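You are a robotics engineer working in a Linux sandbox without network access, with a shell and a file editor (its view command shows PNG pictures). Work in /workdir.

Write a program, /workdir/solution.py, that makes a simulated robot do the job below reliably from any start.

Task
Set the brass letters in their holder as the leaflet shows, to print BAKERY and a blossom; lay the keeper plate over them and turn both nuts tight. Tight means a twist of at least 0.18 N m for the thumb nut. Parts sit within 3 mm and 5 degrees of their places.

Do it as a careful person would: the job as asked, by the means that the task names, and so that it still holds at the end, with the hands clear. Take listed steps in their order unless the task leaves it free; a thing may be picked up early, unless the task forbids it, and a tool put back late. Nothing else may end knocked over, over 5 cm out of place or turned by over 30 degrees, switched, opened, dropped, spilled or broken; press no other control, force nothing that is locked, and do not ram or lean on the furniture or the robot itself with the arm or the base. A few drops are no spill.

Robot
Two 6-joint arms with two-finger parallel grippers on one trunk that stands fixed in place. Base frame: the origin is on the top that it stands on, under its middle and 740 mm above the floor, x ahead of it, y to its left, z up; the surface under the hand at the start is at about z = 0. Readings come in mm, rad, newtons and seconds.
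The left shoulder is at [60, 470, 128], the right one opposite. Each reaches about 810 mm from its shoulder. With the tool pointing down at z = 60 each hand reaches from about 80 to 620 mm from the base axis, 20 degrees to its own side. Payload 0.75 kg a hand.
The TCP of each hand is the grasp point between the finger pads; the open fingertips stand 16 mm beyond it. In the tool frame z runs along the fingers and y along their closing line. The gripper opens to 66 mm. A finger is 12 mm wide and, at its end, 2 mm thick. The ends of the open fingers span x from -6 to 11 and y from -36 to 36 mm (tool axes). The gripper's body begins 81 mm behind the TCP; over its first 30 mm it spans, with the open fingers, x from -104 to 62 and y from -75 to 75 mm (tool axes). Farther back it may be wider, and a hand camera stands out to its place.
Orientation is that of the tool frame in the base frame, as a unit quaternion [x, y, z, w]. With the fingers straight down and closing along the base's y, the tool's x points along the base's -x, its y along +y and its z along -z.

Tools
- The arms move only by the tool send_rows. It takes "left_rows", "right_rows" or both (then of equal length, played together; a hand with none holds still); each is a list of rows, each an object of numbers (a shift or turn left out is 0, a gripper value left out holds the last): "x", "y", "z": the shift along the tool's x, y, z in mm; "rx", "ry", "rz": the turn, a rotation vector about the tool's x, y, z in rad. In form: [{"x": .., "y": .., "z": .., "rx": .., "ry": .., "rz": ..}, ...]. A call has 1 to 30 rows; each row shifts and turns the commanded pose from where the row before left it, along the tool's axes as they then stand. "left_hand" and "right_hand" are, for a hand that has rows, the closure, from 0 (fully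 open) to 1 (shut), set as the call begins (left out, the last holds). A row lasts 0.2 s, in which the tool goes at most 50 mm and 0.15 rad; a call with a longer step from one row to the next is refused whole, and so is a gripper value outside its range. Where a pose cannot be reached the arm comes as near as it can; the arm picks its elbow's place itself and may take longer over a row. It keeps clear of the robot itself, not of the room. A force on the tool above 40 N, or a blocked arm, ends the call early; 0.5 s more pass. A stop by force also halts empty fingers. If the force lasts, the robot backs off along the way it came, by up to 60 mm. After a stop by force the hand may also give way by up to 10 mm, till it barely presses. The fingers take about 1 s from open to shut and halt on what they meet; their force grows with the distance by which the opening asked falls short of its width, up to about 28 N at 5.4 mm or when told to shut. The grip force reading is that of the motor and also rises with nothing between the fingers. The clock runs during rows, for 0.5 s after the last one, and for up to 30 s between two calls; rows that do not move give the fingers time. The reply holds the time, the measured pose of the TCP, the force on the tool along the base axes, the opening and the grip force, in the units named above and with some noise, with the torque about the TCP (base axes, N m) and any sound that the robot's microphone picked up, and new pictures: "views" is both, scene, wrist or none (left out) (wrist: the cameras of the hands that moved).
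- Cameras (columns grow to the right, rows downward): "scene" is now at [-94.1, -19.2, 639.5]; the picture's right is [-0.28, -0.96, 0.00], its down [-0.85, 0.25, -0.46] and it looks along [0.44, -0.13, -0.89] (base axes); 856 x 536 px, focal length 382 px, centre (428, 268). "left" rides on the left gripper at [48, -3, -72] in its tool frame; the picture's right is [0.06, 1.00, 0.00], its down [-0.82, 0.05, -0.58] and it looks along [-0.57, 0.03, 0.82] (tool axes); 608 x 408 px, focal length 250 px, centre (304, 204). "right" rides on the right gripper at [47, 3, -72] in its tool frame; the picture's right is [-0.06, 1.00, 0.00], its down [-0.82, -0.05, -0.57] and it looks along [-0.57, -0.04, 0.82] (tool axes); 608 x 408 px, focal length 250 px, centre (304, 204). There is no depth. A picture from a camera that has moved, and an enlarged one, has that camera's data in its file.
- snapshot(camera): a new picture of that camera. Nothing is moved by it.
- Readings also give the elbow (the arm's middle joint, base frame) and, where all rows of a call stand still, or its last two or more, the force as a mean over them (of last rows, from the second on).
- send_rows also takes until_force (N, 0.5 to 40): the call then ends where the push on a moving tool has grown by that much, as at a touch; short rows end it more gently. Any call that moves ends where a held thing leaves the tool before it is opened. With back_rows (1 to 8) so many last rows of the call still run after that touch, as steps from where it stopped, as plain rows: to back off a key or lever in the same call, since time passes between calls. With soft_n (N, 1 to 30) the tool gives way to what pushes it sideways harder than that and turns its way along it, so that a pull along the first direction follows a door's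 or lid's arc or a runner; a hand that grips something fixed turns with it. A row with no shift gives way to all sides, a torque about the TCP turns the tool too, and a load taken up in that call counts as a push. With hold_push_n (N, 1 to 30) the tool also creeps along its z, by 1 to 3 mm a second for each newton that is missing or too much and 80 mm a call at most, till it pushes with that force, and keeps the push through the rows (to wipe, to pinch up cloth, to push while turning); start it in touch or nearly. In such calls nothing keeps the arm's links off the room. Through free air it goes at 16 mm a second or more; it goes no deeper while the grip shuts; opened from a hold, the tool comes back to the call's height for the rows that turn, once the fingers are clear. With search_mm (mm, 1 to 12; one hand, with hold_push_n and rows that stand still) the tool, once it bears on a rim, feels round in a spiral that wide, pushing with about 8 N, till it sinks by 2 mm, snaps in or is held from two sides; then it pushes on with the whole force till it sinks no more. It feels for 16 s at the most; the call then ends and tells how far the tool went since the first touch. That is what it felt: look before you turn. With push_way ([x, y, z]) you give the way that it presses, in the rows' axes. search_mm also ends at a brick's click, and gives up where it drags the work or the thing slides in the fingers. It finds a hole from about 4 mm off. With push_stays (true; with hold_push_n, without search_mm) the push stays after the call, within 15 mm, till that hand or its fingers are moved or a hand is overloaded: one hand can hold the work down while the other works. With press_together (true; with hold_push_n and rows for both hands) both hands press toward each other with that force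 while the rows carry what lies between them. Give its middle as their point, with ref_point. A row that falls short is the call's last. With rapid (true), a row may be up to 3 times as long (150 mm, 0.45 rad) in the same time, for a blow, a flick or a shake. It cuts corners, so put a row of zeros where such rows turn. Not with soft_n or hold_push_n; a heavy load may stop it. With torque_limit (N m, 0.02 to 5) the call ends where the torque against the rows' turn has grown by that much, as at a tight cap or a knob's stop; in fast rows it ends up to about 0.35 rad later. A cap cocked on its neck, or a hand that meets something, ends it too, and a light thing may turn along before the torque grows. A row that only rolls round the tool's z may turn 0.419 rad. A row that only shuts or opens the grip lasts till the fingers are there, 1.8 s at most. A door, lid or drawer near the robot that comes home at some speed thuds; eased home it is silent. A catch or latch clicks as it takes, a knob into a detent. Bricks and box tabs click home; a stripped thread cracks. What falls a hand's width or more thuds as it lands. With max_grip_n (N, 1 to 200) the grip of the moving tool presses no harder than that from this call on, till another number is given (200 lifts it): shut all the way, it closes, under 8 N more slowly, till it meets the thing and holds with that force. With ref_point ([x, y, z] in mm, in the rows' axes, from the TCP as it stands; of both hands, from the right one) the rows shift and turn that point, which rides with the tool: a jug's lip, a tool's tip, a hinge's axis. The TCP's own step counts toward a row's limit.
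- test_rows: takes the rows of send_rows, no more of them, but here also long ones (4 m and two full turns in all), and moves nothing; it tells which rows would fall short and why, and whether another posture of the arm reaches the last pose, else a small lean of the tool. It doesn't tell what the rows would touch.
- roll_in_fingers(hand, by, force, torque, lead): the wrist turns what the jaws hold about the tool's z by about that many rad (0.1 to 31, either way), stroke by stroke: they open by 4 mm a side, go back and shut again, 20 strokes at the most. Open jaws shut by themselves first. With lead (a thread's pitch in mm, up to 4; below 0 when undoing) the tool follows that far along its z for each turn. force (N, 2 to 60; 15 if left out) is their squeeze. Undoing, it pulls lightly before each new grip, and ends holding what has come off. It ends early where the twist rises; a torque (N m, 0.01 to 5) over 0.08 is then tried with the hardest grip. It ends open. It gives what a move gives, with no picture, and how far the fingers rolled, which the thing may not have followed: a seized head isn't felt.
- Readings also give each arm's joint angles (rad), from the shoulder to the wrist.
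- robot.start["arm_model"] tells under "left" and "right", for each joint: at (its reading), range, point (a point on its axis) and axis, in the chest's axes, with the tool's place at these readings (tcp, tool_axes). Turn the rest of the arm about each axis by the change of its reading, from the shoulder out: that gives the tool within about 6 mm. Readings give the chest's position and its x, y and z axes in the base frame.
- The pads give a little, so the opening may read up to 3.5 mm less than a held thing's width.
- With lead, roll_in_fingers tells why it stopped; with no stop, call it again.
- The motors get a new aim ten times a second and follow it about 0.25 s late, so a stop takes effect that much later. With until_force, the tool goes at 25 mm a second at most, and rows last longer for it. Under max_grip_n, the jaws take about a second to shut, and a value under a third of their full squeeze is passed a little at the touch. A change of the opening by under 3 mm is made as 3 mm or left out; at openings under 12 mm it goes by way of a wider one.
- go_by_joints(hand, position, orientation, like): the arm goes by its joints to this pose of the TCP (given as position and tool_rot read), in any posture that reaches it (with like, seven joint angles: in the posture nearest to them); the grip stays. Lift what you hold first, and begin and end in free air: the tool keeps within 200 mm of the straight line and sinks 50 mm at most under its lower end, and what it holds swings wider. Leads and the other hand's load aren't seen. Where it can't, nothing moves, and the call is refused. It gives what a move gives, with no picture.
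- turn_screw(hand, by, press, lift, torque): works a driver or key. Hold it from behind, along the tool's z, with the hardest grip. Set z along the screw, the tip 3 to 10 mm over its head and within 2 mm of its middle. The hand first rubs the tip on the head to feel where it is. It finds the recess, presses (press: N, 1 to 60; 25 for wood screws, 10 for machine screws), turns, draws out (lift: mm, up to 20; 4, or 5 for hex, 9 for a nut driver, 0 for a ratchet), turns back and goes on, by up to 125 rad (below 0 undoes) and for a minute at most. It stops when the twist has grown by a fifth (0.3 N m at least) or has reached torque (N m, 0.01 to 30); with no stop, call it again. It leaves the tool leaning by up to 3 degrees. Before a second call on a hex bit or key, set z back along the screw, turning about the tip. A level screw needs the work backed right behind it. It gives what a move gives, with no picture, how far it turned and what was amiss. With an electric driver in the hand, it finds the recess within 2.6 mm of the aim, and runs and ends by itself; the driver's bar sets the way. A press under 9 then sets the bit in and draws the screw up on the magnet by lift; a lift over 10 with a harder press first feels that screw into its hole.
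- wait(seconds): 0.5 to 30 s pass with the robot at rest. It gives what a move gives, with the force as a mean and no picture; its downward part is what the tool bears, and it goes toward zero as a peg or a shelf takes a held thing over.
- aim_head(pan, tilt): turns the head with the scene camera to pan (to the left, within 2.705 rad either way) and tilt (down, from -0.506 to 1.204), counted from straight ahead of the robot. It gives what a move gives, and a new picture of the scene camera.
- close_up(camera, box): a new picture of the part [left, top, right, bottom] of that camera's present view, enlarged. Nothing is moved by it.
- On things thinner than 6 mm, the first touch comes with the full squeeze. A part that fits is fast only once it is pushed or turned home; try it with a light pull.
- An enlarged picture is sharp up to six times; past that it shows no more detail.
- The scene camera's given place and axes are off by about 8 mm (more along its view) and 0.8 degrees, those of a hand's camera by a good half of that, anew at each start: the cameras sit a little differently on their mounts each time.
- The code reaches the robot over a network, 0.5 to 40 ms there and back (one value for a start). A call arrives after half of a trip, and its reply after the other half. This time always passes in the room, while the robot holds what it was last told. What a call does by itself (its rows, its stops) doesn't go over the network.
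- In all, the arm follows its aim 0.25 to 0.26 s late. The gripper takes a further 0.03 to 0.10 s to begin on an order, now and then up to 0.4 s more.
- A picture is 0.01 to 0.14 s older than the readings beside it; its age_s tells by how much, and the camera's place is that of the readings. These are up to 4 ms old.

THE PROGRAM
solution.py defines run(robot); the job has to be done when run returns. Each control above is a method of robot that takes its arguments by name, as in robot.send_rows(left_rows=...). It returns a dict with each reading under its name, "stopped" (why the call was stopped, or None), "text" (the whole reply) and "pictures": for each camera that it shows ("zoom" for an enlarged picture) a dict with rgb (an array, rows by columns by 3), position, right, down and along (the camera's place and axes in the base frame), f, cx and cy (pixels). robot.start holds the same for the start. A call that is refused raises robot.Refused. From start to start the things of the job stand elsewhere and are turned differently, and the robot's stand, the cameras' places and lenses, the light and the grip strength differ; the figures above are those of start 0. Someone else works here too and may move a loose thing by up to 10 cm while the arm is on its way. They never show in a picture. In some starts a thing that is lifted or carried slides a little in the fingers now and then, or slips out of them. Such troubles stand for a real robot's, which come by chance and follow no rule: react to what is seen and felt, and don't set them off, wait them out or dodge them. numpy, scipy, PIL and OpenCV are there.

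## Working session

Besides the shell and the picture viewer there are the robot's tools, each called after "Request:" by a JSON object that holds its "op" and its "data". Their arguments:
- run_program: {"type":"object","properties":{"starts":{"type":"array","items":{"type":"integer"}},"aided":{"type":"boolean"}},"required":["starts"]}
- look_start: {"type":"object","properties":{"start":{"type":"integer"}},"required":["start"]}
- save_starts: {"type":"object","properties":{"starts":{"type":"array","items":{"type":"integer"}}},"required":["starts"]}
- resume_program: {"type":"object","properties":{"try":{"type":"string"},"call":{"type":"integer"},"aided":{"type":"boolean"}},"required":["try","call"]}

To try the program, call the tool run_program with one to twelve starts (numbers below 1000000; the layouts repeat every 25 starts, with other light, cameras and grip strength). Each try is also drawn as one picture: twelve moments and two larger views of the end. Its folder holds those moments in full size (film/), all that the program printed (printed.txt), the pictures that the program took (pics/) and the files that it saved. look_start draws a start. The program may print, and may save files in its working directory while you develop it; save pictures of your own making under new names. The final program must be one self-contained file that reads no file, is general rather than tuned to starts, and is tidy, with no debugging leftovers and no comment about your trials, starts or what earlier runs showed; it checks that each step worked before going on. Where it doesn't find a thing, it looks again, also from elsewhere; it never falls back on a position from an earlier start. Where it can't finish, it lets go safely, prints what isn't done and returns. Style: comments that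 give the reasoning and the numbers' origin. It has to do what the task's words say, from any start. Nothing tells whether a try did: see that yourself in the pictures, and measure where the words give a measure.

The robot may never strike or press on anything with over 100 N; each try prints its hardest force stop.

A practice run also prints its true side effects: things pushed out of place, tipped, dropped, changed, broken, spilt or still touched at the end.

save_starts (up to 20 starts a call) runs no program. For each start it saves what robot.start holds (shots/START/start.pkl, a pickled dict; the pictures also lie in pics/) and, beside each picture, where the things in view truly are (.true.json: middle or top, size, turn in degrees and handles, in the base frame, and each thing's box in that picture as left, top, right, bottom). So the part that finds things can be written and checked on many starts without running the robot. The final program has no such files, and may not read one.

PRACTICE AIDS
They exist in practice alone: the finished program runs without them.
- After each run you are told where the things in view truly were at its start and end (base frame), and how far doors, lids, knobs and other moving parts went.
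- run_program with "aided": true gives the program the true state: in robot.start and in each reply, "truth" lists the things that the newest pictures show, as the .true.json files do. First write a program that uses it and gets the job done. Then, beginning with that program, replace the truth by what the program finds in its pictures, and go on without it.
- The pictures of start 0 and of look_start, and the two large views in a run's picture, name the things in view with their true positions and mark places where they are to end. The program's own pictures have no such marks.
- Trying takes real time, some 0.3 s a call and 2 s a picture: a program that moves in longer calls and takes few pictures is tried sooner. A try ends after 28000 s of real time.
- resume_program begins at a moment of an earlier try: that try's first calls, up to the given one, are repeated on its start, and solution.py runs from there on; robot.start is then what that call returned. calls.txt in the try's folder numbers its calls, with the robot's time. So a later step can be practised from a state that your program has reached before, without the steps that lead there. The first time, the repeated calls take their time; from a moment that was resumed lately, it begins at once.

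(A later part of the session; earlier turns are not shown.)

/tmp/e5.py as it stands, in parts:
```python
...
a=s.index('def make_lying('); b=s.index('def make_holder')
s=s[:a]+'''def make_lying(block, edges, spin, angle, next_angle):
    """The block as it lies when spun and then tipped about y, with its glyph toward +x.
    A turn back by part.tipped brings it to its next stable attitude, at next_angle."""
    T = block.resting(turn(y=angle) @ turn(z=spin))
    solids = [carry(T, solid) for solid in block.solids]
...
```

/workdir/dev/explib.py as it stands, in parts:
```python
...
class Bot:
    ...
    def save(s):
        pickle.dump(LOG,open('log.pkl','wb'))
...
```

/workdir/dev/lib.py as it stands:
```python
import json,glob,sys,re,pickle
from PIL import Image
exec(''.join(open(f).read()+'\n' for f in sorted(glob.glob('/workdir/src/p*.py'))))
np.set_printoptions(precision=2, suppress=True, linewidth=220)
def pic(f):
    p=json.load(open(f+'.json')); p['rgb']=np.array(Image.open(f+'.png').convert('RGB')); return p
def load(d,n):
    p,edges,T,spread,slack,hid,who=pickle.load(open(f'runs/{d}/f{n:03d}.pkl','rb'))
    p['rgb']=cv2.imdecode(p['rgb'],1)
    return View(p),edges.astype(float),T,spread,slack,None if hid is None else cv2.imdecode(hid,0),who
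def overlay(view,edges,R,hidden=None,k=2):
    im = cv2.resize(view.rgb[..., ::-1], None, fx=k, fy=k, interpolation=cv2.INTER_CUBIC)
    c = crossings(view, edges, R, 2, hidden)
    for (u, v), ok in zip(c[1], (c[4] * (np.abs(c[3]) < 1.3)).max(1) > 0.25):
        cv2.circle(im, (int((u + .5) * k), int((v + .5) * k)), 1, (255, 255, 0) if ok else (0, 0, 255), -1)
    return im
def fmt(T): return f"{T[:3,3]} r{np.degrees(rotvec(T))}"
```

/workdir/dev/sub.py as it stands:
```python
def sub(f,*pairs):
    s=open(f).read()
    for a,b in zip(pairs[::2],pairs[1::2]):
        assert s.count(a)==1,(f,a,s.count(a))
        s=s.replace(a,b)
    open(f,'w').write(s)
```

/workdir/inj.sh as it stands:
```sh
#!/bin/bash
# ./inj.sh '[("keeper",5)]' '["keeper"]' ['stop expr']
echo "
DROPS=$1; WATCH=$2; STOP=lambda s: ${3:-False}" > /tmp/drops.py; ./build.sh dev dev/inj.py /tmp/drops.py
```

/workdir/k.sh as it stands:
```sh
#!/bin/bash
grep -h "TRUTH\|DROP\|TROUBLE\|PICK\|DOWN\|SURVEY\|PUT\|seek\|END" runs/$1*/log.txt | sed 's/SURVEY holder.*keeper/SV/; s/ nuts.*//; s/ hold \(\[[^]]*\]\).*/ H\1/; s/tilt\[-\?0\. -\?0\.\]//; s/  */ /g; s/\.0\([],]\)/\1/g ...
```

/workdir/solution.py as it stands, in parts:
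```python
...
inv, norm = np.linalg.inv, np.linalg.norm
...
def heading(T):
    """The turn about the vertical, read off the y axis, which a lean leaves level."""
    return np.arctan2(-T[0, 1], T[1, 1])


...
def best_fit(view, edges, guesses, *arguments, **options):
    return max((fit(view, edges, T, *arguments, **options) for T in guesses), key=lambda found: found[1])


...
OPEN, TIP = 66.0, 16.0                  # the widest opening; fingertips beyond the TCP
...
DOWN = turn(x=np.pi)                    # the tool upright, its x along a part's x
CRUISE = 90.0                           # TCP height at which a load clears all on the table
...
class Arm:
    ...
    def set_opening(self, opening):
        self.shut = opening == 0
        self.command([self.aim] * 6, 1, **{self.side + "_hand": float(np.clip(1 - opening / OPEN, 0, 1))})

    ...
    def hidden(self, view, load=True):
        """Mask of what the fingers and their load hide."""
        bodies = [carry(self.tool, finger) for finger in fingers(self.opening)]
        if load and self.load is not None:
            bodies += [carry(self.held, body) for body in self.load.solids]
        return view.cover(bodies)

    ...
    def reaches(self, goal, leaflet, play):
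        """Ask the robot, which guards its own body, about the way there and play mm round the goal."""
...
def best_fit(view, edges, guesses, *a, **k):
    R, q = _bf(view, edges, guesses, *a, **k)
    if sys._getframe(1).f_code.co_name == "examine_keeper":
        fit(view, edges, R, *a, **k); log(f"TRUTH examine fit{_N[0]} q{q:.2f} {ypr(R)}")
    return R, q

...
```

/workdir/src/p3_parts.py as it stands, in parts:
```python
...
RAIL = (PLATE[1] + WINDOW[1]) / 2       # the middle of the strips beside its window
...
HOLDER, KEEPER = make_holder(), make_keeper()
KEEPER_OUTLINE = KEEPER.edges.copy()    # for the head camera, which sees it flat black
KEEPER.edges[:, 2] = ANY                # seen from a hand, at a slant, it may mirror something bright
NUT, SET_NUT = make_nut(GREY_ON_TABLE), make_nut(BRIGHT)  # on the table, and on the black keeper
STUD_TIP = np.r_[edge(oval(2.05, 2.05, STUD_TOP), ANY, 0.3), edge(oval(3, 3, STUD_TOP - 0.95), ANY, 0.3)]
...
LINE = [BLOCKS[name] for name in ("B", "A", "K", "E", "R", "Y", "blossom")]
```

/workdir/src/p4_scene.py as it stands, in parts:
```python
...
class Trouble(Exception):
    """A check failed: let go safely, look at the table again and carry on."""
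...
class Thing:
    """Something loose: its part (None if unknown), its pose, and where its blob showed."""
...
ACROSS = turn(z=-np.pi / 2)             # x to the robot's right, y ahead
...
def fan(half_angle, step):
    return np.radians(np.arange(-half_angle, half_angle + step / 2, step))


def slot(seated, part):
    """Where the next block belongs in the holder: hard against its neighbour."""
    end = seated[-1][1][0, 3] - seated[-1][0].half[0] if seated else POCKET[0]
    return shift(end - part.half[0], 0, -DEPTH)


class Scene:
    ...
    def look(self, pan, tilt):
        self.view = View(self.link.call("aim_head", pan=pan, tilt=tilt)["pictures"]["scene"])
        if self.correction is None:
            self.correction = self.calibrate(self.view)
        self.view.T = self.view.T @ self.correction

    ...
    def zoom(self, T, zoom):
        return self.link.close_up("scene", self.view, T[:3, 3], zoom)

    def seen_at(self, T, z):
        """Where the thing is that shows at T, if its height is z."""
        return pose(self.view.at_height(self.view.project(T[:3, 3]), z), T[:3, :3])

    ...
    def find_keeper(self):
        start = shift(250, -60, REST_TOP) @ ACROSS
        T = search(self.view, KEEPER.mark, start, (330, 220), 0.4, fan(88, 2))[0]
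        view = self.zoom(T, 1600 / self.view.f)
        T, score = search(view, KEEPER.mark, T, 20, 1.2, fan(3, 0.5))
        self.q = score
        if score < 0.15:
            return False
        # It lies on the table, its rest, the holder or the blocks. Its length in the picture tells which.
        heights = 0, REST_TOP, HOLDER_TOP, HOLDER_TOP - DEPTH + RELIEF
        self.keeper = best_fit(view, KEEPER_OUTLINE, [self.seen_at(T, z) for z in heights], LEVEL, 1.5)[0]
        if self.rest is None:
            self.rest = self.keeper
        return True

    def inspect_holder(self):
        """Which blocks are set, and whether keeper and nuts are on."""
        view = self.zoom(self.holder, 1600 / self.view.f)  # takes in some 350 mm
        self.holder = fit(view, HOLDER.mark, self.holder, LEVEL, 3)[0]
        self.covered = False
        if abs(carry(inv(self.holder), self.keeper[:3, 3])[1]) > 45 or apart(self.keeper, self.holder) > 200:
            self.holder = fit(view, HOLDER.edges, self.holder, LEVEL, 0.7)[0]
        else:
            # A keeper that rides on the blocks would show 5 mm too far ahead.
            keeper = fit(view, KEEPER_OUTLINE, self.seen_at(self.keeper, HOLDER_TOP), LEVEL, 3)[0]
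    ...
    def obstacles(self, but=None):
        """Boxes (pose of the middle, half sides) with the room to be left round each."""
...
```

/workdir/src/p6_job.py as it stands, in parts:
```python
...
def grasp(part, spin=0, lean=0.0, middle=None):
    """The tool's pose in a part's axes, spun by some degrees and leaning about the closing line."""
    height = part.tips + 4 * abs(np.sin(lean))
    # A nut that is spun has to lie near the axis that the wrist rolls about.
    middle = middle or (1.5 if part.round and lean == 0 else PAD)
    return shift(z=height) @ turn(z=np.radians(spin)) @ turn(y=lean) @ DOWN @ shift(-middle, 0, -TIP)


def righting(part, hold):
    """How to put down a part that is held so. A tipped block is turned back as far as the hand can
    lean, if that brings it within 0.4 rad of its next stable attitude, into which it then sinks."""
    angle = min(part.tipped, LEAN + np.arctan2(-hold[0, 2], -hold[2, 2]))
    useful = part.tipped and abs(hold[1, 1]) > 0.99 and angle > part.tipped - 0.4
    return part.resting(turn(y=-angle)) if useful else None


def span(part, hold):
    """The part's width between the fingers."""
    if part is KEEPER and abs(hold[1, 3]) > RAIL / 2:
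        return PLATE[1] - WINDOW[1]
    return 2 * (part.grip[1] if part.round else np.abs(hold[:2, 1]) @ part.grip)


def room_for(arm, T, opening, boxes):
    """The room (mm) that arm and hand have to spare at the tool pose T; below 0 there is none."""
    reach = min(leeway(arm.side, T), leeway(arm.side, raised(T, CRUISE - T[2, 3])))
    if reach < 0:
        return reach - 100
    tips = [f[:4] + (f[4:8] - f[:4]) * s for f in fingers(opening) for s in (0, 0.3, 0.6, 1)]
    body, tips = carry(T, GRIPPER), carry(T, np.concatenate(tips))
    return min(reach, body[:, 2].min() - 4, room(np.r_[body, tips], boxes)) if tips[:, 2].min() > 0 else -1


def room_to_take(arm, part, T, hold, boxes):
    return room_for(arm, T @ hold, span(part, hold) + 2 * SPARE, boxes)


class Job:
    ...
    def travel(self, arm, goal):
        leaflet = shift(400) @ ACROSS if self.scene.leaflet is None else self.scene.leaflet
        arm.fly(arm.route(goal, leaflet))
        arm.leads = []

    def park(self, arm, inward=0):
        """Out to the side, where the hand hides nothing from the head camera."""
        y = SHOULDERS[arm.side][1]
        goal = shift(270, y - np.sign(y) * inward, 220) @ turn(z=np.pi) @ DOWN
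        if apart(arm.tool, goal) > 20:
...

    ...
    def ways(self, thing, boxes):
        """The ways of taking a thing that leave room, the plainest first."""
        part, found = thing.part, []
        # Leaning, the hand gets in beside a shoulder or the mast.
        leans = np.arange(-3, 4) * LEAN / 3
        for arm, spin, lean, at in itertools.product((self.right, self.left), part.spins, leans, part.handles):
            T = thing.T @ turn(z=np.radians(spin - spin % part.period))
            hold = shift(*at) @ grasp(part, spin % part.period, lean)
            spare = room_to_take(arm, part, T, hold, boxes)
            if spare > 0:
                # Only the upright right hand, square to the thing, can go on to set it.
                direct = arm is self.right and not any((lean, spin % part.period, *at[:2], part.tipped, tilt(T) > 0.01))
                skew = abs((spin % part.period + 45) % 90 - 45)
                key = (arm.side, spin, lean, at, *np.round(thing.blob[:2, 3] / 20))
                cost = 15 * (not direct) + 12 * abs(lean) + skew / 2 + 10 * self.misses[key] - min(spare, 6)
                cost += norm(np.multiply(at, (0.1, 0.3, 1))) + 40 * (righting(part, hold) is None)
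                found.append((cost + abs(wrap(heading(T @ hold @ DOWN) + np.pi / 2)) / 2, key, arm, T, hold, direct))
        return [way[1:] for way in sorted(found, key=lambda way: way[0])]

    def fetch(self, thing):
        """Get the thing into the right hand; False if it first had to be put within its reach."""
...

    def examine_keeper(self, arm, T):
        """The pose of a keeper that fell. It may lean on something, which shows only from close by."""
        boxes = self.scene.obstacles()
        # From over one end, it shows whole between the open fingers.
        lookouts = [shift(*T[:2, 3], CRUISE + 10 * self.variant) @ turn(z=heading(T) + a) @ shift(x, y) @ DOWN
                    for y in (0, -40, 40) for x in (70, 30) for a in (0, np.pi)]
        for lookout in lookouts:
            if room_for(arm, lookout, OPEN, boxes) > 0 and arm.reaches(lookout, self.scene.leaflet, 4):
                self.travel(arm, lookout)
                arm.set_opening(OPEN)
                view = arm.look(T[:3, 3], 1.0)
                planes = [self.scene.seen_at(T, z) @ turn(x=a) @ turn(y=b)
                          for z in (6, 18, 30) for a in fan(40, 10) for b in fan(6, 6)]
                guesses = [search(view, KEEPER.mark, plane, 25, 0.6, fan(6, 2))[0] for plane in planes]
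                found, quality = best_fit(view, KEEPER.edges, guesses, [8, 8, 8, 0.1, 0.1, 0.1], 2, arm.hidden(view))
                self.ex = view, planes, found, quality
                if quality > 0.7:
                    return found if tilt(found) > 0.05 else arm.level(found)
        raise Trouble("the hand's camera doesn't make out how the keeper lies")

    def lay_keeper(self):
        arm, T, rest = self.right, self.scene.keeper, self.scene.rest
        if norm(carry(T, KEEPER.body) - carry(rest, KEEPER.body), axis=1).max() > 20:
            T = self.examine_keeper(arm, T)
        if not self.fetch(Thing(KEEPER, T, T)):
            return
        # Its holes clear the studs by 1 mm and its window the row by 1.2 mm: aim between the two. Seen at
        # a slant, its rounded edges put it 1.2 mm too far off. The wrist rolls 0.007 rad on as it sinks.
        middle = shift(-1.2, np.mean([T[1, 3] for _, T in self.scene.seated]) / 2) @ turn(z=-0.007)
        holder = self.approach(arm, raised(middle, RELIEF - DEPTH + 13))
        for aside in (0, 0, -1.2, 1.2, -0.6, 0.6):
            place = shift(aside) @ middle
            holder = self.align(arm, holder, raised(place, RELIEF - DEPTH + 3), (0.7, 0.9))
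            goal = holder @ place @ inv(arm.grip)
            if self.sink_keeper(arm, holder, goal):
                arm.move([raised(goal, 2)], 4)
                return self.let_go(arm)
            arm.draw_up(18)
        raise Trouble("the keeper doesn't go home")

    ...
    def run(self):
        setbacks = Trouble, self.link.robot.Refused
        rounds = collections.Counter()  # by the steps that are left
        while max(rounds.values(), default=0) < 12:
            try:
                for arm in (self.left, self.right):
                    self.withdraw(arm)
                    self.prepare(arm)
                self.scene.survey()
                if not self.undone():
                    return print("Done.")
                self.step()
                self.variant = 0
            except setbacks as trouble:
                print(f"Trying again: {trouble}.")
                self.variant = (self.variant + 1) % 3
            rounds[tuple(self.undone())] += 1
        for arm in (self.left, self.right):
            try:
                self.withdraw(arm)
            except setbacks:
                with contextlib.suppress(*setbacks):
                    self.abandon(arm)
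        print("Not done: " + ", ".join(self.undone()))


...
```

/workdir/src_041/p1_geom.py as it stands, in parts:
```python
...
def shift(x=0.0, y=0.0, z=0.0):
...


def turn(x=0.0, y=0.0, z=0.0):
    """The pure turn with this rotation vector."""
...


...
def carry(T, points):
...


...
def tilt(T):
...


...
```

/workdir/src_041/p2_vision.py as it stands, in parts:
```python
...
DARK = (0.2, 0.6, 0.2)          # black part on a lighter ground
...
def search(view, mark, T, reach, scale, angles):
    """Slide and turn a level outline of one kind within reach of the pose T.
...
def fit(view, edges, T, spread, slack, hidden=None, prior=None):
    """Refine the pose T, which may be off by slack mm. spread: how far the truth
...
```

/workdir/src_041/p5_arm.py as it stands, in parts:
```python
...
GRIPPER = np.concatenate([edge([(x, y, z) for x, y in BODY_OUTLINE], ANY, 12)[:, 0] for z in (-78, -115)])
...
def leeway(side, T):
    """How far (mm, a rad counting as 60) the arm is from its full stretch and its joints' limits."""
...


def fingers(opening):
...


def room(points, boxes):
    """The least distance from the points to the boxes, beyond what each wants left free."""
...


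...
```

```bash
cd /workdir && ./k.sh 043 90 120 | grep -v " SV "
```

```text
[7 t550] TRUTH keeper p [278, -21, 17] y-74.0 t0
[18 t550] PICK right keeper [279.4 -21. 14. ] h-74.0 H[-4.3 0. 14. ]
[29 t578] NUT DROP keeper at [187.7 -89.4 66.6]
[34 t589] TRUTH keeper p [220, -87, 10] y-90.0 t18
[44 t598] TRUTH examine fit4 q0.83 [219.3 -90.1 7.9] h-86.7 tilt[-1.2 19. ]
[46 t598] PICK right keeper [219.3 -90.1 7.9] h-86.7 tilt[-1.2 19. ] H[ 20.7 -17.9 17. ]
[58 t616] PUT right [279.4 -21. 14. ] h-74.0 
[69 t634] TRUTH keeper p [279, -17, 12] y-76.0 t5
[75 t634] PICK right keeper [284.8 -16.2 -0. ] h-74.0 tilt[-0. 0.] H[-4.3 0. 17. ]
[86 t656] NUT DROP keeper at [217.3 -70.2 62.6]
[91 t667] TRUTH keeper p [219, -72, 10] y-92.0 t19
[98 t676] TRUTH examine fit12 q0.87 [216.9 -69.3 14.2] h-87.1 tilt[ 2.8 21.6]
[100 t676] PICK right keeper [216.9 -69.3 14.2] h-87.1 tilt[ 2.8 21.6] H[-29.3 0. 17. ]
[125 t715] TRUTH keeper p [282, -27, 12] y-77.0 t5
[126 t715] TRUTH ks 0.44
[130 t715] PICK right keeper [273.8 -28.9 21. ] h-76.0 tilt[ 0. -0.] H[-4.3 0. 14. ]
[143 t738] NUT DROP keeper at [204.3 -83.8 65.2]
[148 t749] TRUTH keeper p [213, -86, 11] y-90.0 t21
[155 t757] TRUTH examine fit22 q0.85 [211.6 -82.4 14.6] h-85.4 tilt[ 2.3 22.8]
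[157 t757] PICK right keeper [211.6 -82.4 14.6] h-85.4 tilt[ 2.3 22.8] H[-4.3 0. 17. ]
[182 t796] TRUTH keeper p [279, -22, 12] y-77.0 t5
[188 t796] PICK right keeper [287.4 -27.1 -0. ] h-74.1 tilt[-0. 0.] H[-4.3 0. 17. ]
[203 t824] NUT DROP keeper at [ 173.4 -101.5 63.4]
[208 t834] TRUTH keeper p [180, -101, 30] y-90.0 t37
[218 t845] TRUTH examine fit33 q0.88 [ 178.7 -100.1 34.3] h-83.4 tilt[ 1.2 35.5]
[220 t845] PICK right keeper [ 178.7 -100.1 34.3] h-83.4 tilt[ 1.2 35.5] H[-4.3 0. 14. ]
[242 t881] TRUTH keeper p [280, -21, 12] y-76.0 t5
[246 t881] PICK right keeper [286.3 -20.1 -0. ] h-74.0 tilt[-0. 0.] H[-4.3 0. 17. ]
[259 t904] NUT DROP keeper at [234.2 -61.7 62.8]
[264 t914] TRUTH keeper p [224, -65, 10] y-88.0 t18
[271 t923] TRUTH examine fit42 q0.85 [222.7 -61.6 13.1] h-83.4 tilt[ 1.8 20. ]
[273 t923] PICK right keeper [222.7 -61.6 13.1] h-83.4 tilt[ 1.8 20. ] H[-4.3 0. 17. ]
[284 t941] TROUBLE the fingers missed the keeper
[288 t951] TRUTH keeper p [223, -64, 3] y-90.0 t0
[294 t959] TRUTH examine fit46 q0.92 [220.9 -61.1 6.7] h-86.7 tilt[3.2 6.2]
[296 t959] PICK right keeper [220.9 -61.1 6.7] h-86.7 tilt[3.2 6.2] H[-4.3 17.9 14. ]
[318 t995] TRUTH keeper p [281, -22, 17] y-77.0 t0
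[322 t995] PICK right keeper [281.7 -21.9 14. ] h-76.8 H[-4.3 0. 14. ]
[335 t1019] NUT DROP keeper at [ 158.5 -111.6 66.8]
[339 t1028] END cpu 71.90347469700001
```

```bash
cd /workdir && python3 - <<'E'
import glob
from PIL import Image
fs=sorted(glob.glob('runs/043_start53/pics/*_scene.png'))
print(len(fs))
fs=[fs[i] for i in (1,2,3,4,7,-3,-2,-1)]
W=Image.new('RGB',(4*400,2*360))
for k,f in enumerate(fs):
    W.paste(Image.open(f).crop((380,170,600,368)).resize((400,360),Image.BICUBIC),(k%4*400,k//4*360))
W.save('pics/a.png')
E
```

```text
13
```

View /workdir/pics/a.png

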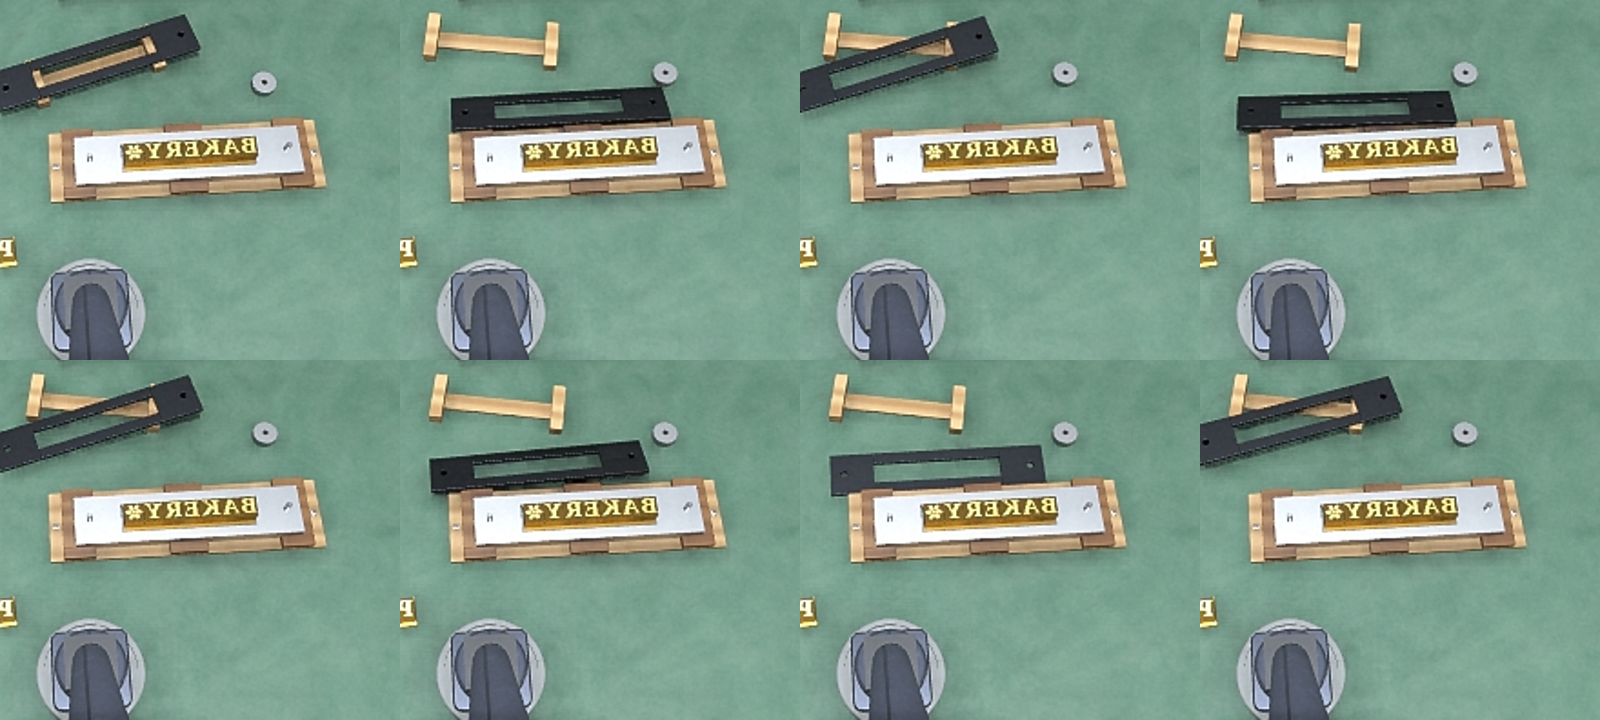

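```bash
cd /workdir && python3 - <<'E'
exec(open('dev/sub.py').read())
sub('src/p6_job.py',
'''not any((lean, spin % part.period, *at[:2], part.tipped, tilt(T) > 0.01))''','''not any((lean, spin % part.period, *at[:2], part.tipped))''',
'''axis=1).max() > 20:''','''axis=1).max() > 5:''')
E
./inj.sh '[("keeper",n) for n in (20,11,14,30,42,16)]' '["keeper"]' 's.scene.covered'
```

```text
1576 lines
```

Request:
{"op": "resume_program", "data": {"try": "039_start92", "call": 382, "aided": true}}

```text
start 92: the program ran to its end; ended at 952 s after 222 calls; force stops 2, the hardest at 56 N; side effects: none; picture: runs/044_start92/film.png
truly, at the start (base frame, mm): letter b block middle [143.0, 83.0, 12.0], turned -89.0 degrees; letter a block middle [278.0, -331.0, 12.0], turned 171.0 degrees; letter k block middle [-1.0, 114.0, 12.0], turned -107.0 degrees; letter e block middle [265.0, 93.0, 12.0], turned -64.0 degrees; letter r block middle [-1.0, -189.0, 12.0], turned 89.0 degrees; letter y block middle [49.0, 169.0, 12.0], turned 80.0 degrees; blossom block middle [50.0, -124.0, 12.0], turned -148.0 degrees; keeper plate middle [268.0, -110.0, 17.0], turned -90.0 degrees; thumb nut middle [314.0, 240.0, 5.0], turned 103.0 degrees; thumb nut middle [131.0, -311.0, 5.0], turned -63.0 degrees; leaflet middle [487.0, -128.0, 133.0], turned -94.0 degrees; keeper rest middle [268.0, -110.0, 7.0], turned -90.0 degrees; type holder middle [160.0, -110.0, 20.0], turned -90.0 degrees; letter p block middle [70.0, 80.0, 12.0], turned -86.0 degrees; letter f block middle [80.0, -380.0, 12.0], turned -85.0 degrees; gold foil reel middle [560.0, -440.0, 50.0], turned 90.0 degrees
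truly, at the end (base frame, mm): letter b block middle [159.0, -171.0, 26.0], turned -90.0 degrees; letter a block middle [159.0, -152.0, 26.0], turned -90.0 degrees; letter k block middle [159.0, -131.0, 26.0], turned -90.0 degrees; letter e block middle [159.0, -112.0, 26.0], turned -90.0 degrees; letter r block middle [159.0, -93.0, 26.0], turned -90.0 degrees; letter y block middle [159.0, -74.0, 26.0], turned -90.0 degrees; blossom block middle [160.0, -54.0, 26.0], turned -90.0 degrees; keeper plate middle [153.0, -110.0, 34.0], turned -93.0 degrees; thumb nut middle [314.0, 240.0, 5.0], turned 103.0 degrees; thumb nut middle [131.0, -311.0, 5.0], turned -63.0 degrees; cake slice blank right side middle [217.0, 643.0, 1.0], turned to -0.0 degrees (shut 90.0, open 0.0); letter f block middle [80.0, -380.0, 12.0], turned -85.0 degrees; cake slice blank right ear middle [109.0, 610.0, 1.0], turned to -0.0 degrees (shut 107.0, open 0.0); cake slice blank middle [207.0, 700.0, 1.0], turned -90.0 degrees; silver foil reel middle [540.0, -520.0, 30.0], turned 90.0 degrees; gold foil reel middle [560.0, -440.0, 50.0], turned 90.0 degrees
truly, parts that move: cake slice blank right side turns from 90 (shut) to 0 (open) degrees: -0 at the start, -0 to -0 on the way, -0 at the end; cake slice blank right ear turns from 107 (shut) to 0 (open) degrees: -0 at the start, -0 to -0 on the way, -0 at the end; cake slice blank left side turns from 90 (shut) to 0 (open) degrees: -0 at the start, -0 to -0 on the way, -0 at the end
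Trying again: dropped.
Trying again: no hand can get at the keeper.
Trying again: no hand can get at the keeper.
Trying again: the left arm stopped in row 27 (left hand): the force on the tool passed its limit at 50 N (the readings are from after the stop) (hand on the other arm).
Trying again: the left arm stopped in row 28 (left hand): the force on the tool passed its limit at 56 N (the readings are from after the stop) (hand on the other arm).
Trying again: dropped.
Trying again: no hand can get at the keeper.
Trying again: no hand can get at the keeper.
Trying again: the keeper is not where it was.
Trying again: dropped.
Trying again: no hand can get at the keeper.
Not done: lay the keeper on, tighten the right nut, tighten the left nut
```

```bash
cd /workdir && ./k.sh 044 90 120 | grep -v " SV "
```

```text
[7 t595] TRUTH keeper p [268, -110, 17] y-90.0 t0
[17 t595] PICK right keeper [ 268.5 -110.1 14. ] h-90.1 tilt[-0. 0.] H[-4.3 0. 14. ]
[31 t626] NUT DROP keeper at [ 159.6 -109.3 47. ]
[36 t636] TRUTH keeper p [147, -109, 34] y-97.0 t27
[37 t636] TRUTH ks 0.36
[43 t644] TRUTH examine fit5 q0.93 [ 156.1 -108.6 31.9] h-95.0 tilt[ -0.6 -29.7]
[43 t644] TROUBLE no hand can get at the keeper
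[45 t654] TRUTH keeper p [147, -109, 34] y-97.0 t27
[46 t654] TRUTH ks 0.37
[52 t662] TRUTH examine fit6 q0.90 [ 156.7 -108.1 32. ] h-95.1 tilt[ -0.6 -29.6]
[54 t672] TRUTH keeper p [147, -109, 34] y-97.0 t27
[55 t672] TRUTH ks 0.37
[62 t680] TRUTH examine fit7 q0.93 [ 155.2 -108.8 32. ] h-95.0 tilt[ -0.4 -29.6]
[66 t680] PICK left keeper [ 155.2 -108.8 32. ] h85.0 tilt[ -0.4 -29.6] H[45.7 0. 17. ]
[67 t690] TROUBLE the left arm stopped in row 27 (left hand): the force on the tool passed its limit at 50 N (the readin
[70 t701] TRUTH keeper p [147, -109, 34] y-97.0 t27
[71 t701] TRUTH ks 0.37
[77 t710] TRUTH examine fit8 q0.92 [ 155.1 -108.5 31.5] h-95.2 tilt[ -0.3 -29.3]
[81 t710] PICK left keeper [ 155.1 -108.5 31.5] h84.8 tilt[ -0.3 -29.3] H[45.7 0. 17. ]
[82 t720] TROUBLE the left arm stopped in row 28 (left hand): the force on the tool passed its limit at 56 N (the readin
[86 t733] TRUTH keeper p [147, -109, 34] y-97.0 t27
[87 t733] TRUTH ks 0.36
[94 t742] TRUTH examine fit9 q0.90 [ 155.4 -108.3 31.2] h-94.9 tilt[ -0.1 -27.7]
[96 t742] PICK right keeper [ 155.4 -108.3 31.2] h-94.9 tilt[ -0.1 -27.7] H[-54.3 0. 17. ]
[108 t762] PUT right [ 268.5 -110.1 14. ] h-90.1 tilt[-0. 0.]
[122 t784] TRUTH keeper p [266, -107, 17] y-92.0 t0
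[128 t791] TRUTH examine fit14 q0.95 [ 272.6 -108.3 12.8] h-89.2 tilt[ 0.7 -2.1]
[129 t791] PICK right keeper [ 269.3 -109.3 11.6] h-89.2 tilt[ 0. -0.] H[-4.3 0. 14. ]
[142 t812] NUT DROP keeper at [ 178.7 -102.8 67.6]
[148 t826] TRUTH keeper p [180, -102, 30] y-90.0 t37
[155 t834] TRUTH examine fit19 q0.85 [ 164.2 -109. -9.3] h-87.6 tilt[ 0.6 -5.4]
[155 t834] TROUBLE no hand can get at the keeper
[158 t845] TRUTH keeper p [180, -102, 30] y-90.0 t37
[166 t854] TRUTH examine fit20 q0.85 [ 165.3 -113.2 -11.7] h-87.6 tilt[-0.8 -5.9]
[169 t866] TRUTH keeper p [180, -102, 30] y-90.0 t37
[177 t875] TRUTH examine fit21 q0.77 [ 181. -100.6 21. ] h-87.8 tilt[-1.3 -6.3]
[179 t875] PICK right keeper [ 181. -100.6 21. ] h-87.8 tilt[-1.3 -6.3] H[45.7 17.9 17. ]
[183 t885] TROUBLE the keeper is not where it was
[185 t891] TRUTH keeper p [180, -102, 30] y-90.0 t37
[194 t902] TRUTH examine fit23 q0.86 [ 184.4 -102.9 27.9] h-87.0 tilt[-1.5 34.7]
[195 t902] PICK right keeper [ 184.4 -102.9 27.9] h-87.0 tilt[-1.5 34.7] H[-4.3 0. 14. ]
[210 t926] NUT DROP keeper at [ 158.1 -109.4 64.7]
[215 t936] TRUTH keeper p [153, -110, 34] y-93.0 t27
[216 t936] TRUTH ks 0.38
[221 t944] TRUTH examine fit29 q0.91 [ 160.4 -110.3 30.6] h-91.0 tilt[ 0.3 -27.6]
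[221 t944] TROUBLE no hand can get at the keeper
[222 t952] END cpu 87.394711371
```

```bash
cd /workdir && cat > dev/exk.py <<'E'
exec(open('dev/lib.py').read())
cases=[('043_start53',n,t) for n,t in ((4,(220,-87,10,18)),(12,(219,-72,10,19)),(22,(213,-86,11,21)),(33,(180,-101,30,37)),(42,(224,-65,10,18)),(46,(223,-64,3,0)))]
cases+=[('044_start92',n,t) for n,t in ((5,(147,-109,34,-27)),(9,(147,-109,34,-27)),(14,(266,-107,17,0)),(19,(180,-102,30,37)),(20,(180,-102,30,37)),(21,(180,-102,30,37)),(23,(180,-102,30,37)),(29,(153,-110,34,-27)))]
import time
E=KEEPER.edges
short=np.abs(E[:,1,0])<0.99
E2=np.r_[E[~short][::4],E[short]]
ims=[]
for d,n,t in cases:
    view,edges,T,spread,slack,hid,who=load(d,n)
    base=shift(t[0],t[1]+3,0)@turn(z=np.radians(-90))
    t0=time.time()
    planes=[shift(-0.3*(z-t[2])+5,0,z)@base@turn(x=a)@turn(y=b) for z in (6,18,30) for a in fan(40,10) for b in fan(6,6)]
    g=[search(view,KEEPER.mark,p,25,0.6,fan(6,2))[0] for p in planes]
    out=[]
    for edges in (E,E2):
        r=sorted([fit(view,edges,G,[8,8,8,.1,.1,.1],2,hid) for G in g],key=lambda f:-f[1])
        roll=lambda T: np.degrees(np.arcsin(T[2,1]))
        good=[f for f in r if abs(roll(f[0])+t[3])<8]; bad=[f for f in r if abs(roll(f[0])+t[3])>=8]
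        out.append(f"good {good[0][1]:.2f} n{sum(f[1]>good[0][1]-.05 for f in good)} {good[0][0][:3,3].round()} {roll(good[0][0]):.0f} bad {bad[0][1]:.2f} z{bad[0][0][2,3]:.0f} {roll(bad[0][0]):.0f}" if good else 'none')
    print(d,n,t,*out,f"{time.time()-t0:.0f}s",sep=' | ')
    if n in (19,21,5,4): ims.append(overlay(view,E,T,hid,1))
cv2.imwrite('pics/a.png',np.vstack([np.hstack(ims[:2]),np.hstack(ims[2:4])]))
E
python3 dev/exk.py
```

```text
043_start53 | 4 | (220, -87, 10, 18) | good 0.84 n6 [220. -90.   7.] -19 bad 0.73 z17 -27 | good 0.86 n2 [219. -90.   8.] -19 bad 0.67 z18 -27 | 5s
043_start53 | 12 | (219, -72, 10, 19) | good 0.87 n4 [217. -69.  14.] -22 bad 0.70 z21 -27 | good 0.89 n5 [217. -69.  14.] -21 bad 0.70 z13 -8 | 5s
043_start53 | 22 | (213, -86, 11, 21) | good 0.79 n2 [212. -86.  17.] -25 bad 0.69 z33 -30 | good 0.72 n1 [212. -86.  16.] -24 bad 0.61 z32 -29 | 4s
043_start53 | 33 | (180, -101, 30, 37) | good 0.88 n3 [ 179. -100.   34.] -38 bad 0.72 z18 -28 | good 0.90 n4 [ 179. -100.   34.] -38 bad 0.68 z33 -28 | 4s
043_start53 | 42 | (224, -65, 10, 18) | good 0.84 n1 [223. -62.  13.] -20 bad 0.69 z32 -27 | good 0.84 n1 [223. -61.  13.] -20 bad 0.61 z10 26 | 5s
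043_start53 | 46 | (223, -64, 3, 0) | good 0.92 n9 [221. -60.   6.] -3 bad 0.87 z8 -9 | good 0.94 n8 [221. -60.   4.] -2 bad 0.84 z3 8 | 4s
044_start92 | 5 | (147, -109, 34, -27) | good 0.92 n9 [ 156. -109.   32.] 31 bad 0.75 z27 -4 | good 0.90 n6 [ 156. -109.   32.] 30 bad 0.66 z18 17 | 5s
044_start92 | 9 | (147, -109, 34, -27) | good 0.90 n6 [ 155. -108.   31.] 29 bad 0.77 z16 16 | good 0.91 n7 [ 155. -108.   31.] 29 bad 0.65 z16 17 | 4s
044_start92 | 14 | (266, -107, 17, 0) | good 0.95 n16 [ 273. -108.   13.] 3 bad 0.90 z14 10 | good 0.95 n8 [ 273. -108.   13.] 2 bad 0.81 z15 11 | 5s
044_start92 | 19 | (180, -102, 30, 37) | good 0.75 n2 [188. -83.  17.] -34 bad 0.81 z24 2 | good 0.69 n1 [187. -83.  19.] -34 bad 0.64 z23 2 | 5s
044_start92 | 20 | (180, -102, 30, 37) | good 0.76 n2 [188. -85.  18.] -34 bad 0.86 z-11 7 | good 0.72 n1 [188. -86.  20.] -35 bad 0.67 z17 -24 | 4s
044_start92 | 21 | (180, -102, 30, 37) | good 0.58 n1 [ 178. -108.   28.] -34 bad 0.76 z21 16 | good 0.57 n4 [ 180. -101.   29.] -34 bad 0.58 z18 39 | 4s
044_start92 | 23 | (180, -102, 30, 37) | good 0.87 n3 [ 184. -103.   28.] -37 bad 0.69 z29 -29 | good 0.89 n2 [ 184. -103.   27.] -37 bad 0.64 z27 -28 | 4s
044_start92 | 29 | (153, -110, 34, -27) | good 0.91 n8 [ 160. -110.   31.] 29 bad 0.75 z26 -7 | good 0.86 n6 [ 160. -110.   31.] 29 bad 0.63 z25 -3 | 3s
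```

View /workdir/pics/a.png

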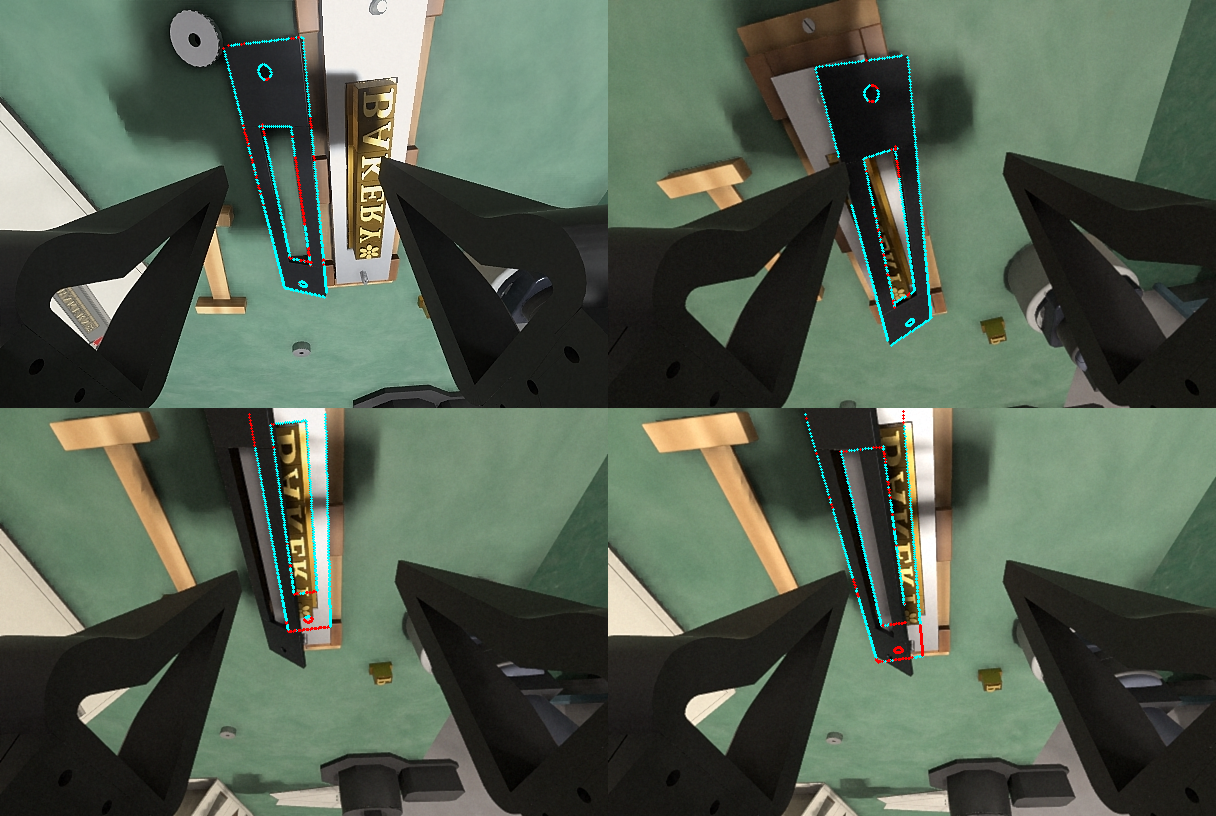

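```bash
cd /workdir && python3 - <<'E'
s=open('dev/exk.py').read()
s=s[:s.index('ims=[]')]+'''
MD=KEEPER.mark.copy(); MD[:,2]=DARK
sh=np.abs(MD[:,1,0])<0.99
MD2=np.r_[MD[~sh][::3],MD[sh]]
for d,n,t in cases:
    view,edges,T,spread,slack,hid,who=load(d,n)
    base=shift(t[0],t[1]+8,0)@turn(z=np.radians(-88))
    planes=[shift(-0.3*(z-t[2])+5,0,z)@base@turn(x=a)@turn(y=b) for z in (6,18,30) for a in fan(40,10) for b in fan(6,6)]
    out=[]
    for M,sc in ((KEEPER.mark,0.6),(MD,0.6),(MD2,0.6),(MD2,0.35)):
        g=[search(view,M,p,25,sc,fan(6,2))[0] for p in planes]
        r=sorted([fit(view,E2,G,[8,8,8,.1,.1,.1],3,hid) for G in g],key=lambda f:-f[1])
        roll=lambda T: np.degrees(np.arcsin(T[2,1]))
        good=[f for f in r if abs(roll(f[0])+t[3])<8]; bad=[f for f in r if abs(roll(f[0])+t[3])>=8]
        out.append(f"{good[0][1]:.2f} n{sum(f[1]>good[0][1]-.05 for f in good):<2} bad {bad[0][1]:.2f}" if good else 'none')
    print(n,t[3],*out,sep=' | ')
'''
open('dev/exk2.py','w').write(s)
E
python3 dev/exk2.py
python3 - <<'E'
import os; os.chdir('/workdir')
exec(open('dev/lib.py').read())
sc=Scene(None); sc.holder=shift(160,-110,21)@ACROSS; sc.leaflet=shift(440,-128)@ACROSS; sc.rest=shift(268,-110,14)@ACROSS
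for p in LINE: sc.seated.append((p,slot(sc.seated,p)))
class A: side='right'
for x in (156,148):
    T=shift(x,-108.6,31.9)@turn(z=np.radians(-95))@turn(x=np.radians(29)); sc.keeper=T
    b=sc.obstacles(Thing(KEEPER,T,T))
    for at in ((0,0,0),(0,0,3),(0,RAIL,0),(0,RAIL,3),(50,0,3),(-50,0,3)):
        h=shift(*at)@grasp(KEEPER); tips=np.concatenate([f[:8] for f in fingers(span(KEEPER,h)+14)])
        print(x,at,round(room_to_take(A,KEEPER,T,h,b),1),round(leeway('right',T@h)),np.array([room(carry(T@h,np.r_[GRIPPER,tips]),[k]) for k in b]).round()[[0,1,5,6,7,8,11,12,13]])
E
```

```text
4 | 18 | 0.87 n14 bad 0.68 | 0.87 n11 bad 0.66 | 0.87 n14 bad 0.66 | 0.87 n8  bad 0.69
12 | 19 | 0.89 n12 bad 0.72 | 0.89 n9  bad 0.71 | 0.89 n8  bad 0.71 | 0.89 n3  bad 0.57
22 | 21 | 0.85 n3  bad 0.61 | 0.72 n1  bad 0.61 | 0.72 n2  bad 0.60 | 0.63 n3  bad 0.49
33 | 37 | 0.90 n6  bad 0.68 | 0.90 n3  bad 0.67 | 0.90 n3  bad 0.67 | 0.90 n4  bad 0.66
42 | 18 | 0.86 n7  bad 0.64 | 0.86 n3  bad 0.62 | 0.85 n3  bad 0.64 | 0.85 n1  bad 0.60
46 | 0 | 0.94 n21 bad 0.82 | 0.94 n14 bad 0.84 | 0.94 n13 bad 0.79 | 0.94 n9  bad 0.73
5 | -27 | 0.91 n12 bad 0.67 | 0.91 n10 bad 0.67 | 0.91 n11 bad 0.67 | 0.90 n9  bad 0.66
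9 | -27 | 0.91 n7  bad 0.65 | 0.91 n7  bad 0.65 | 0.91 n8  bad 0.65 | 0.91 n9  bad 0.64
14 | 0 | 0.95 n19 bad 0.81 | 0.95 n11 bad 0.84 | 0.95 n12 bad 0.84 | 0.94 n4  bad 0.79
19 | 37 | 0.79 n3  bad 0.63 | 0.75 n1  bad 0.63 | 0.75 n1  bad 0.63 | 0.83 n1  bad 0.62
20 | 37 | 0.77 n2  bad 0.70 | 0.81 n2  bad 0.70 | 0.81 n2  bad 0.70 | 0.80 n3  bad 0.62
21 | 37 | 0.75 n1  bad 0.60 | 0.75 n1  bad 0.60 | 0.75 n2  bad 0.60 | 0.69 n1  bad 0.61
23 | 37 | 0.89 n5  bad 0.64 | 0.89 n4  bad 0.64 | 0.89 n3  bad 0.64 | 0.90 n5  bad 0.63
29 | -27 | 0.86 n11 bad 0.64 | 0.86 n7  bad 0.65 | 0.86 n8  bad 0.65 | 0.86 n9  bad 0.65
156 (0, 0, 0) -2.8 37 [29. 48. -3.  2. 82. 70. 11. 11. 12.]
156 (0, 0, 3) -0.2 37 [27. 49. -0.  3. 83. 72. 12. 12. 13.]
156 (0, 17.9, 0) -2.0 37 [42. 63. 15.  9. 81. 69.  4. -2. -0.]
156 (0, 17.9, 3) -2.0 37 [40. 64. 17. 11. 82. 69.  4. -2. -0.]
156 (50, 0, 3) -0.2 36 [56. 79. -0.  7. 33. 79. 17. 36. 47.]
156 (-50, 0, 3) -1.3 38 [  1.  31.  -0.  -1. 120.  29.  55.  38.  22.]
148 (0, 0, 0) -1.9 37 [23. 45. -2. 10. 82. 74.  8.  7.  8.]
148 (0, 0, 3) 0.9 37 [21. 46.  1. 11. 82. 75. 10.  9. 10.]
148 (0, 17.9, 0) -2.0 37 [35. 59. 15.  9. 82. 70.  4. -2. -0.]
148 (0, 17.9, 3) -2.0 37 [34. 60. 17. 11. 82. 71.  4. -2. -0.]
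148 (50, 0, 3) 3.6 36 [50. 75.  4. 15. 32. 83. 17. 36. 51.]
148 (-50, 0, 3) -6.3 38 [ -6.  27.  -0.   7. 122.  32.  53.  37.  18.]
```

```bash
cd /workdir && python3 - <<'E'
exec(open('dev/sub.py').read())
sub('src/p3_parts.py',
'''NUT, SET_NUT =''','''# Its long edges fit the holder's as well; this outline gives the short ones more weight.
KEEPER_ENDS = KEEPER.edges[(np.abs(KEEPER.edges[:, 1, 0]) < 0.99) | (np.arange(len(KEEPER.edges)) % 4 == 0)]
NUT, SET_NUT =''')
sub('src/p4_scene.py',
'''        self.q = score
        if score < 0.15:
''','''        self.q = score
        if score < 0.2:
''',
'''    def inspect_holder(self):
''','''    def place_keeper(self, T):
        """T tells how the keeper leans, but a hand saw it, which is some millimetres and degrees off."""
        view = self.zoom(T, 1600 / self.view.f)
        found = search(view, KEEPER.mark, T, 14, 1.2, fan(8, 0.5))[0]
        self.keeper = fit(view, KEEPER_OUTLINE, self.seen_at(found, T[2, 3]), [10, 10, 2, 1e-5, 1e-5, 0.1], 1.5)[0]

    def inspect_holder(self):
''')
s=open('src/p6_job.py').read()
a=s.index('    def examine_keeper'); b=s.index("        # Its holes clear the studs")
s=s[:a]+'''    def examine_keeper(self, T):
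        """The pose of a keeper that fell or was moved. It may lean on something, which shows only from close by."""
        boxes = self.scene.obstacles()
        planes = [self.scene.seen_at(T, z) @ turn(x=a) @ turn(y=b)
                  for z in (6, 18, 30) for a in fan(40, 10) for b in fan(6, 6)]
        # From over one end, it shows whole between the open fingers.
        for arm, y, x, spin in itertools.product((self.right, self.left), (0, -40, 40), (85, 50), (0, np.pi)):
            lookout = shift(*T[:2, 3], CRUISE + 10 * self.variant) @ turn(z=heading(T) + spin) @ shift(x, y) @ DOWN
            if room_for(arm, lookout, OPEN, boxes) > 0 and arm.reaches(lookout, self.scene.leaflet, 4):
                self.travel(arm, lookout)
                arm.set_opening(OPEN)
                view = arm.look(T[:3, 3], 1.0)
                guesses = [search(view, KEEPER.mark, plane, 25, 0.6, fan(6, 2))[0] for plane in planes]
                found, quality = best_fit(view, KEEPER_ENDS, guesses, [8, 8, 8, 0.1, 0.1, 0.1], 3, arm.hidden(view))
                self.park(arm)
                if quality > 0.74:
                    return found
        raise Trouble("no hand's camera makes out how the keeper lies")

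    def lay_keeper(self):
        arm, scene = self.right, self.scene
        if norm(carry(scene.keeper, KEEPER.body) - carry(scene.rest, KEEPER.body), axis=1).max() > 5:
            scene.place_keeper(self.examine_keeper(scene.keeper))
        if not self.fetch(Thing(KEEPER, scene.keeper, scene.keeper)):
            return
'''+s[b:]
open('src/p6_job.py','w').write(s)
sub('src/p6_job.py',
'''if tips[:, 2].min() > 0 else -1''','''if tips[:, 2].min() > 0 else -100''',
'''            if spare > 0:
                # Only the upright''','''            if spare > -1.5:            # as a last resort, the margins are nearly used up
                # Only the upright''',
'''+ 40 * (righting(part, hold) is None)
''','''+ 40 * (righting(part, hold) is None) + 40 * (spare < 0)
''')
E
./inj.sh '[("keeper",n) for n in (20,11,14,30,42,16)]' '["keeper"]' 's.scene.covered'; sed -i 's/default=0) < 12:/default=0) < 25:/' solution.py
```

```text
1583 lines
```

Request:
{"op": "resume_program", "data": {"try": "039_start92", "call": 382, "aided": true}}

```text
start 92: the program ran to its end; ended at 816 s after 211 calls; force stops 0; side effects: none; picture: runs/045_start92/film.png
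truly, at the start (base frame, mm): letter b block middle [143.0, 83.0, 12.0], turned -89.0 degrees; letter a block middle [278.0, -331.0, 12.0], turned 171.0 degrees; letter k block middle [-1.0, 114.0, 12.0], turned -107.0 degrees; letter e block middle [265.0, 93.0, 12.0], turned -64.0 degrees; letter r block middle [-1.0, -189.0, 12.0], turned 89.0 degrees; letter y block middle [49.0, 169.0, 12.0], turned 80.0 degrees; blossom block middle [50.0, -124.0, 12.0], turned -148.0 degrees; keeper plate middle [268.0, -110.0, 17.0], turned -90.0 degrees; thumb nut middle [314.0, 240.0, 5.0], turned 103.0 degrees; thumb nut middle [131.0, -311.0, 5.0], turned -63.0 degrees; leaflet middle [487.0, -128.0, 133.0], turned -94.0 degrees; keeper rest middle [268.0, -110.0, 7.0], turned -90.0 degrees; type holder middle [160.0, -110.0, 20.0], turned -90.0 degrees; letter p block middle [70.0, 80.0, 12.0], turned -86.0 degrees; letter f block middle [80.0, -380.0, 12.0], turned -85.0 degrees; gold foil reel middle [560.0, -440.0, 50.0], turned 90.0 degrees
truly, at the end (base frame, mm): letter b block middle [159.0, -171.0, 26.0], turned -90.0 degrees; letter a block middle [159.0, -152.0, 26.0], turned -90.0 degrees; letter k block middle [159.0, -131.0, 26.0], turned -90.0 degrees; letter e block middle [159.0, -112.0, 26.0], turned -90.0 degrees; letter r block middle [159.0, -93.0, 26.0], turned -90.0 degrees; letter y block middle [159.0, -74.0, 26.0], turned -90.0 degrees; blossom block middle [159.0, -54.0, 26.0], turned -90.0 degrees; keeper plate middle [99.0, -107.0, 10.0], turned -90.0 degrees; thumb nut middle [314.0, 240.0, 5.0], turned 103.0 degrees; thumb nut middle [131.0, -311.0, 5.0], turned -63.0 degrees; cake slice blank right side middle [217.0, 643.0,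 1.0], turned to -0.0 degrees (shut 90.0, open 0.0); letter f block middle [80.0, -380.0, 12.0], turned -85.0 degrees; cake slice blank right ear middle [109.0, 610.0, 1.0], turned to -0.0 degrees (shut 107.0, open 0.0); cake slice blank middle [207.0, 700.0, 1.0], turned -90.0 degrees; silver foil reel middle [540.0, -520.0, 30.0], turned 90.0 degrees; gold foil reel middle [560.0, -440.0, 50.0], turned 90.0 degrees
truly, parts that move: cake slice blank right side turns from 90 (shut) to 0 (open) degrees: -0 at the start, -0 to -0 on the way, -0 at the end; cake slice blank right ear turns from 107 (shut) to 0 (open) degrees: -0 at the start, -0 to -0 on the way, -0 at the end
Trying again: dropped.
Trying again: dropped.
Trying again: dropped.
Trying again: no hand's camera makes out how the keeper lies.
Trying again: no hand's camera makes out how the keeper lies.
Trying again: no hand's camera makes out how the keeper lies.
Trying again: no hand's camera makes out how the keeper lies.
Trying again: no hand's camera makes out how the keeper lies.
Trying again: no hand's camera makes out how the keeper lies.
Trying again: no hand's camera makes out how the keeper lies.
Trying again: no hand's camera makes out how the keeper lies.
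Trying again: no hand's camera makes out how the keeper lies.
Trying again: no hand's camera makes out how the keeper lies.
Trying again: no hand's camera makes out how the keeper lies.
Trying again: no hand's camera makes out how the keeper lies.
Trying again: no hand's camera makes out how the keeper lies.
Trying again: no hand's camera makes out how the keeper lies.
Trying again: no hand's camera makes out how the keeper lies.
Trying again: no hand's camera makes out how the keeper lies.
Trying again: no hand's camera makes out how the keeper lies.
Trying again: no hand's camera makes out how the keeper lies.
Trying again: no hand's camera makes out how the keeper lies.
Trying again: no hand's camera makes out how the keeper lies.
Trying again: no hand's camera makes out how the keeper lies.
Trying again: no hand's camera makes out how the keeper lies.
Not done: lay the keeper on, tighten the right nut, tighten the left nut
```

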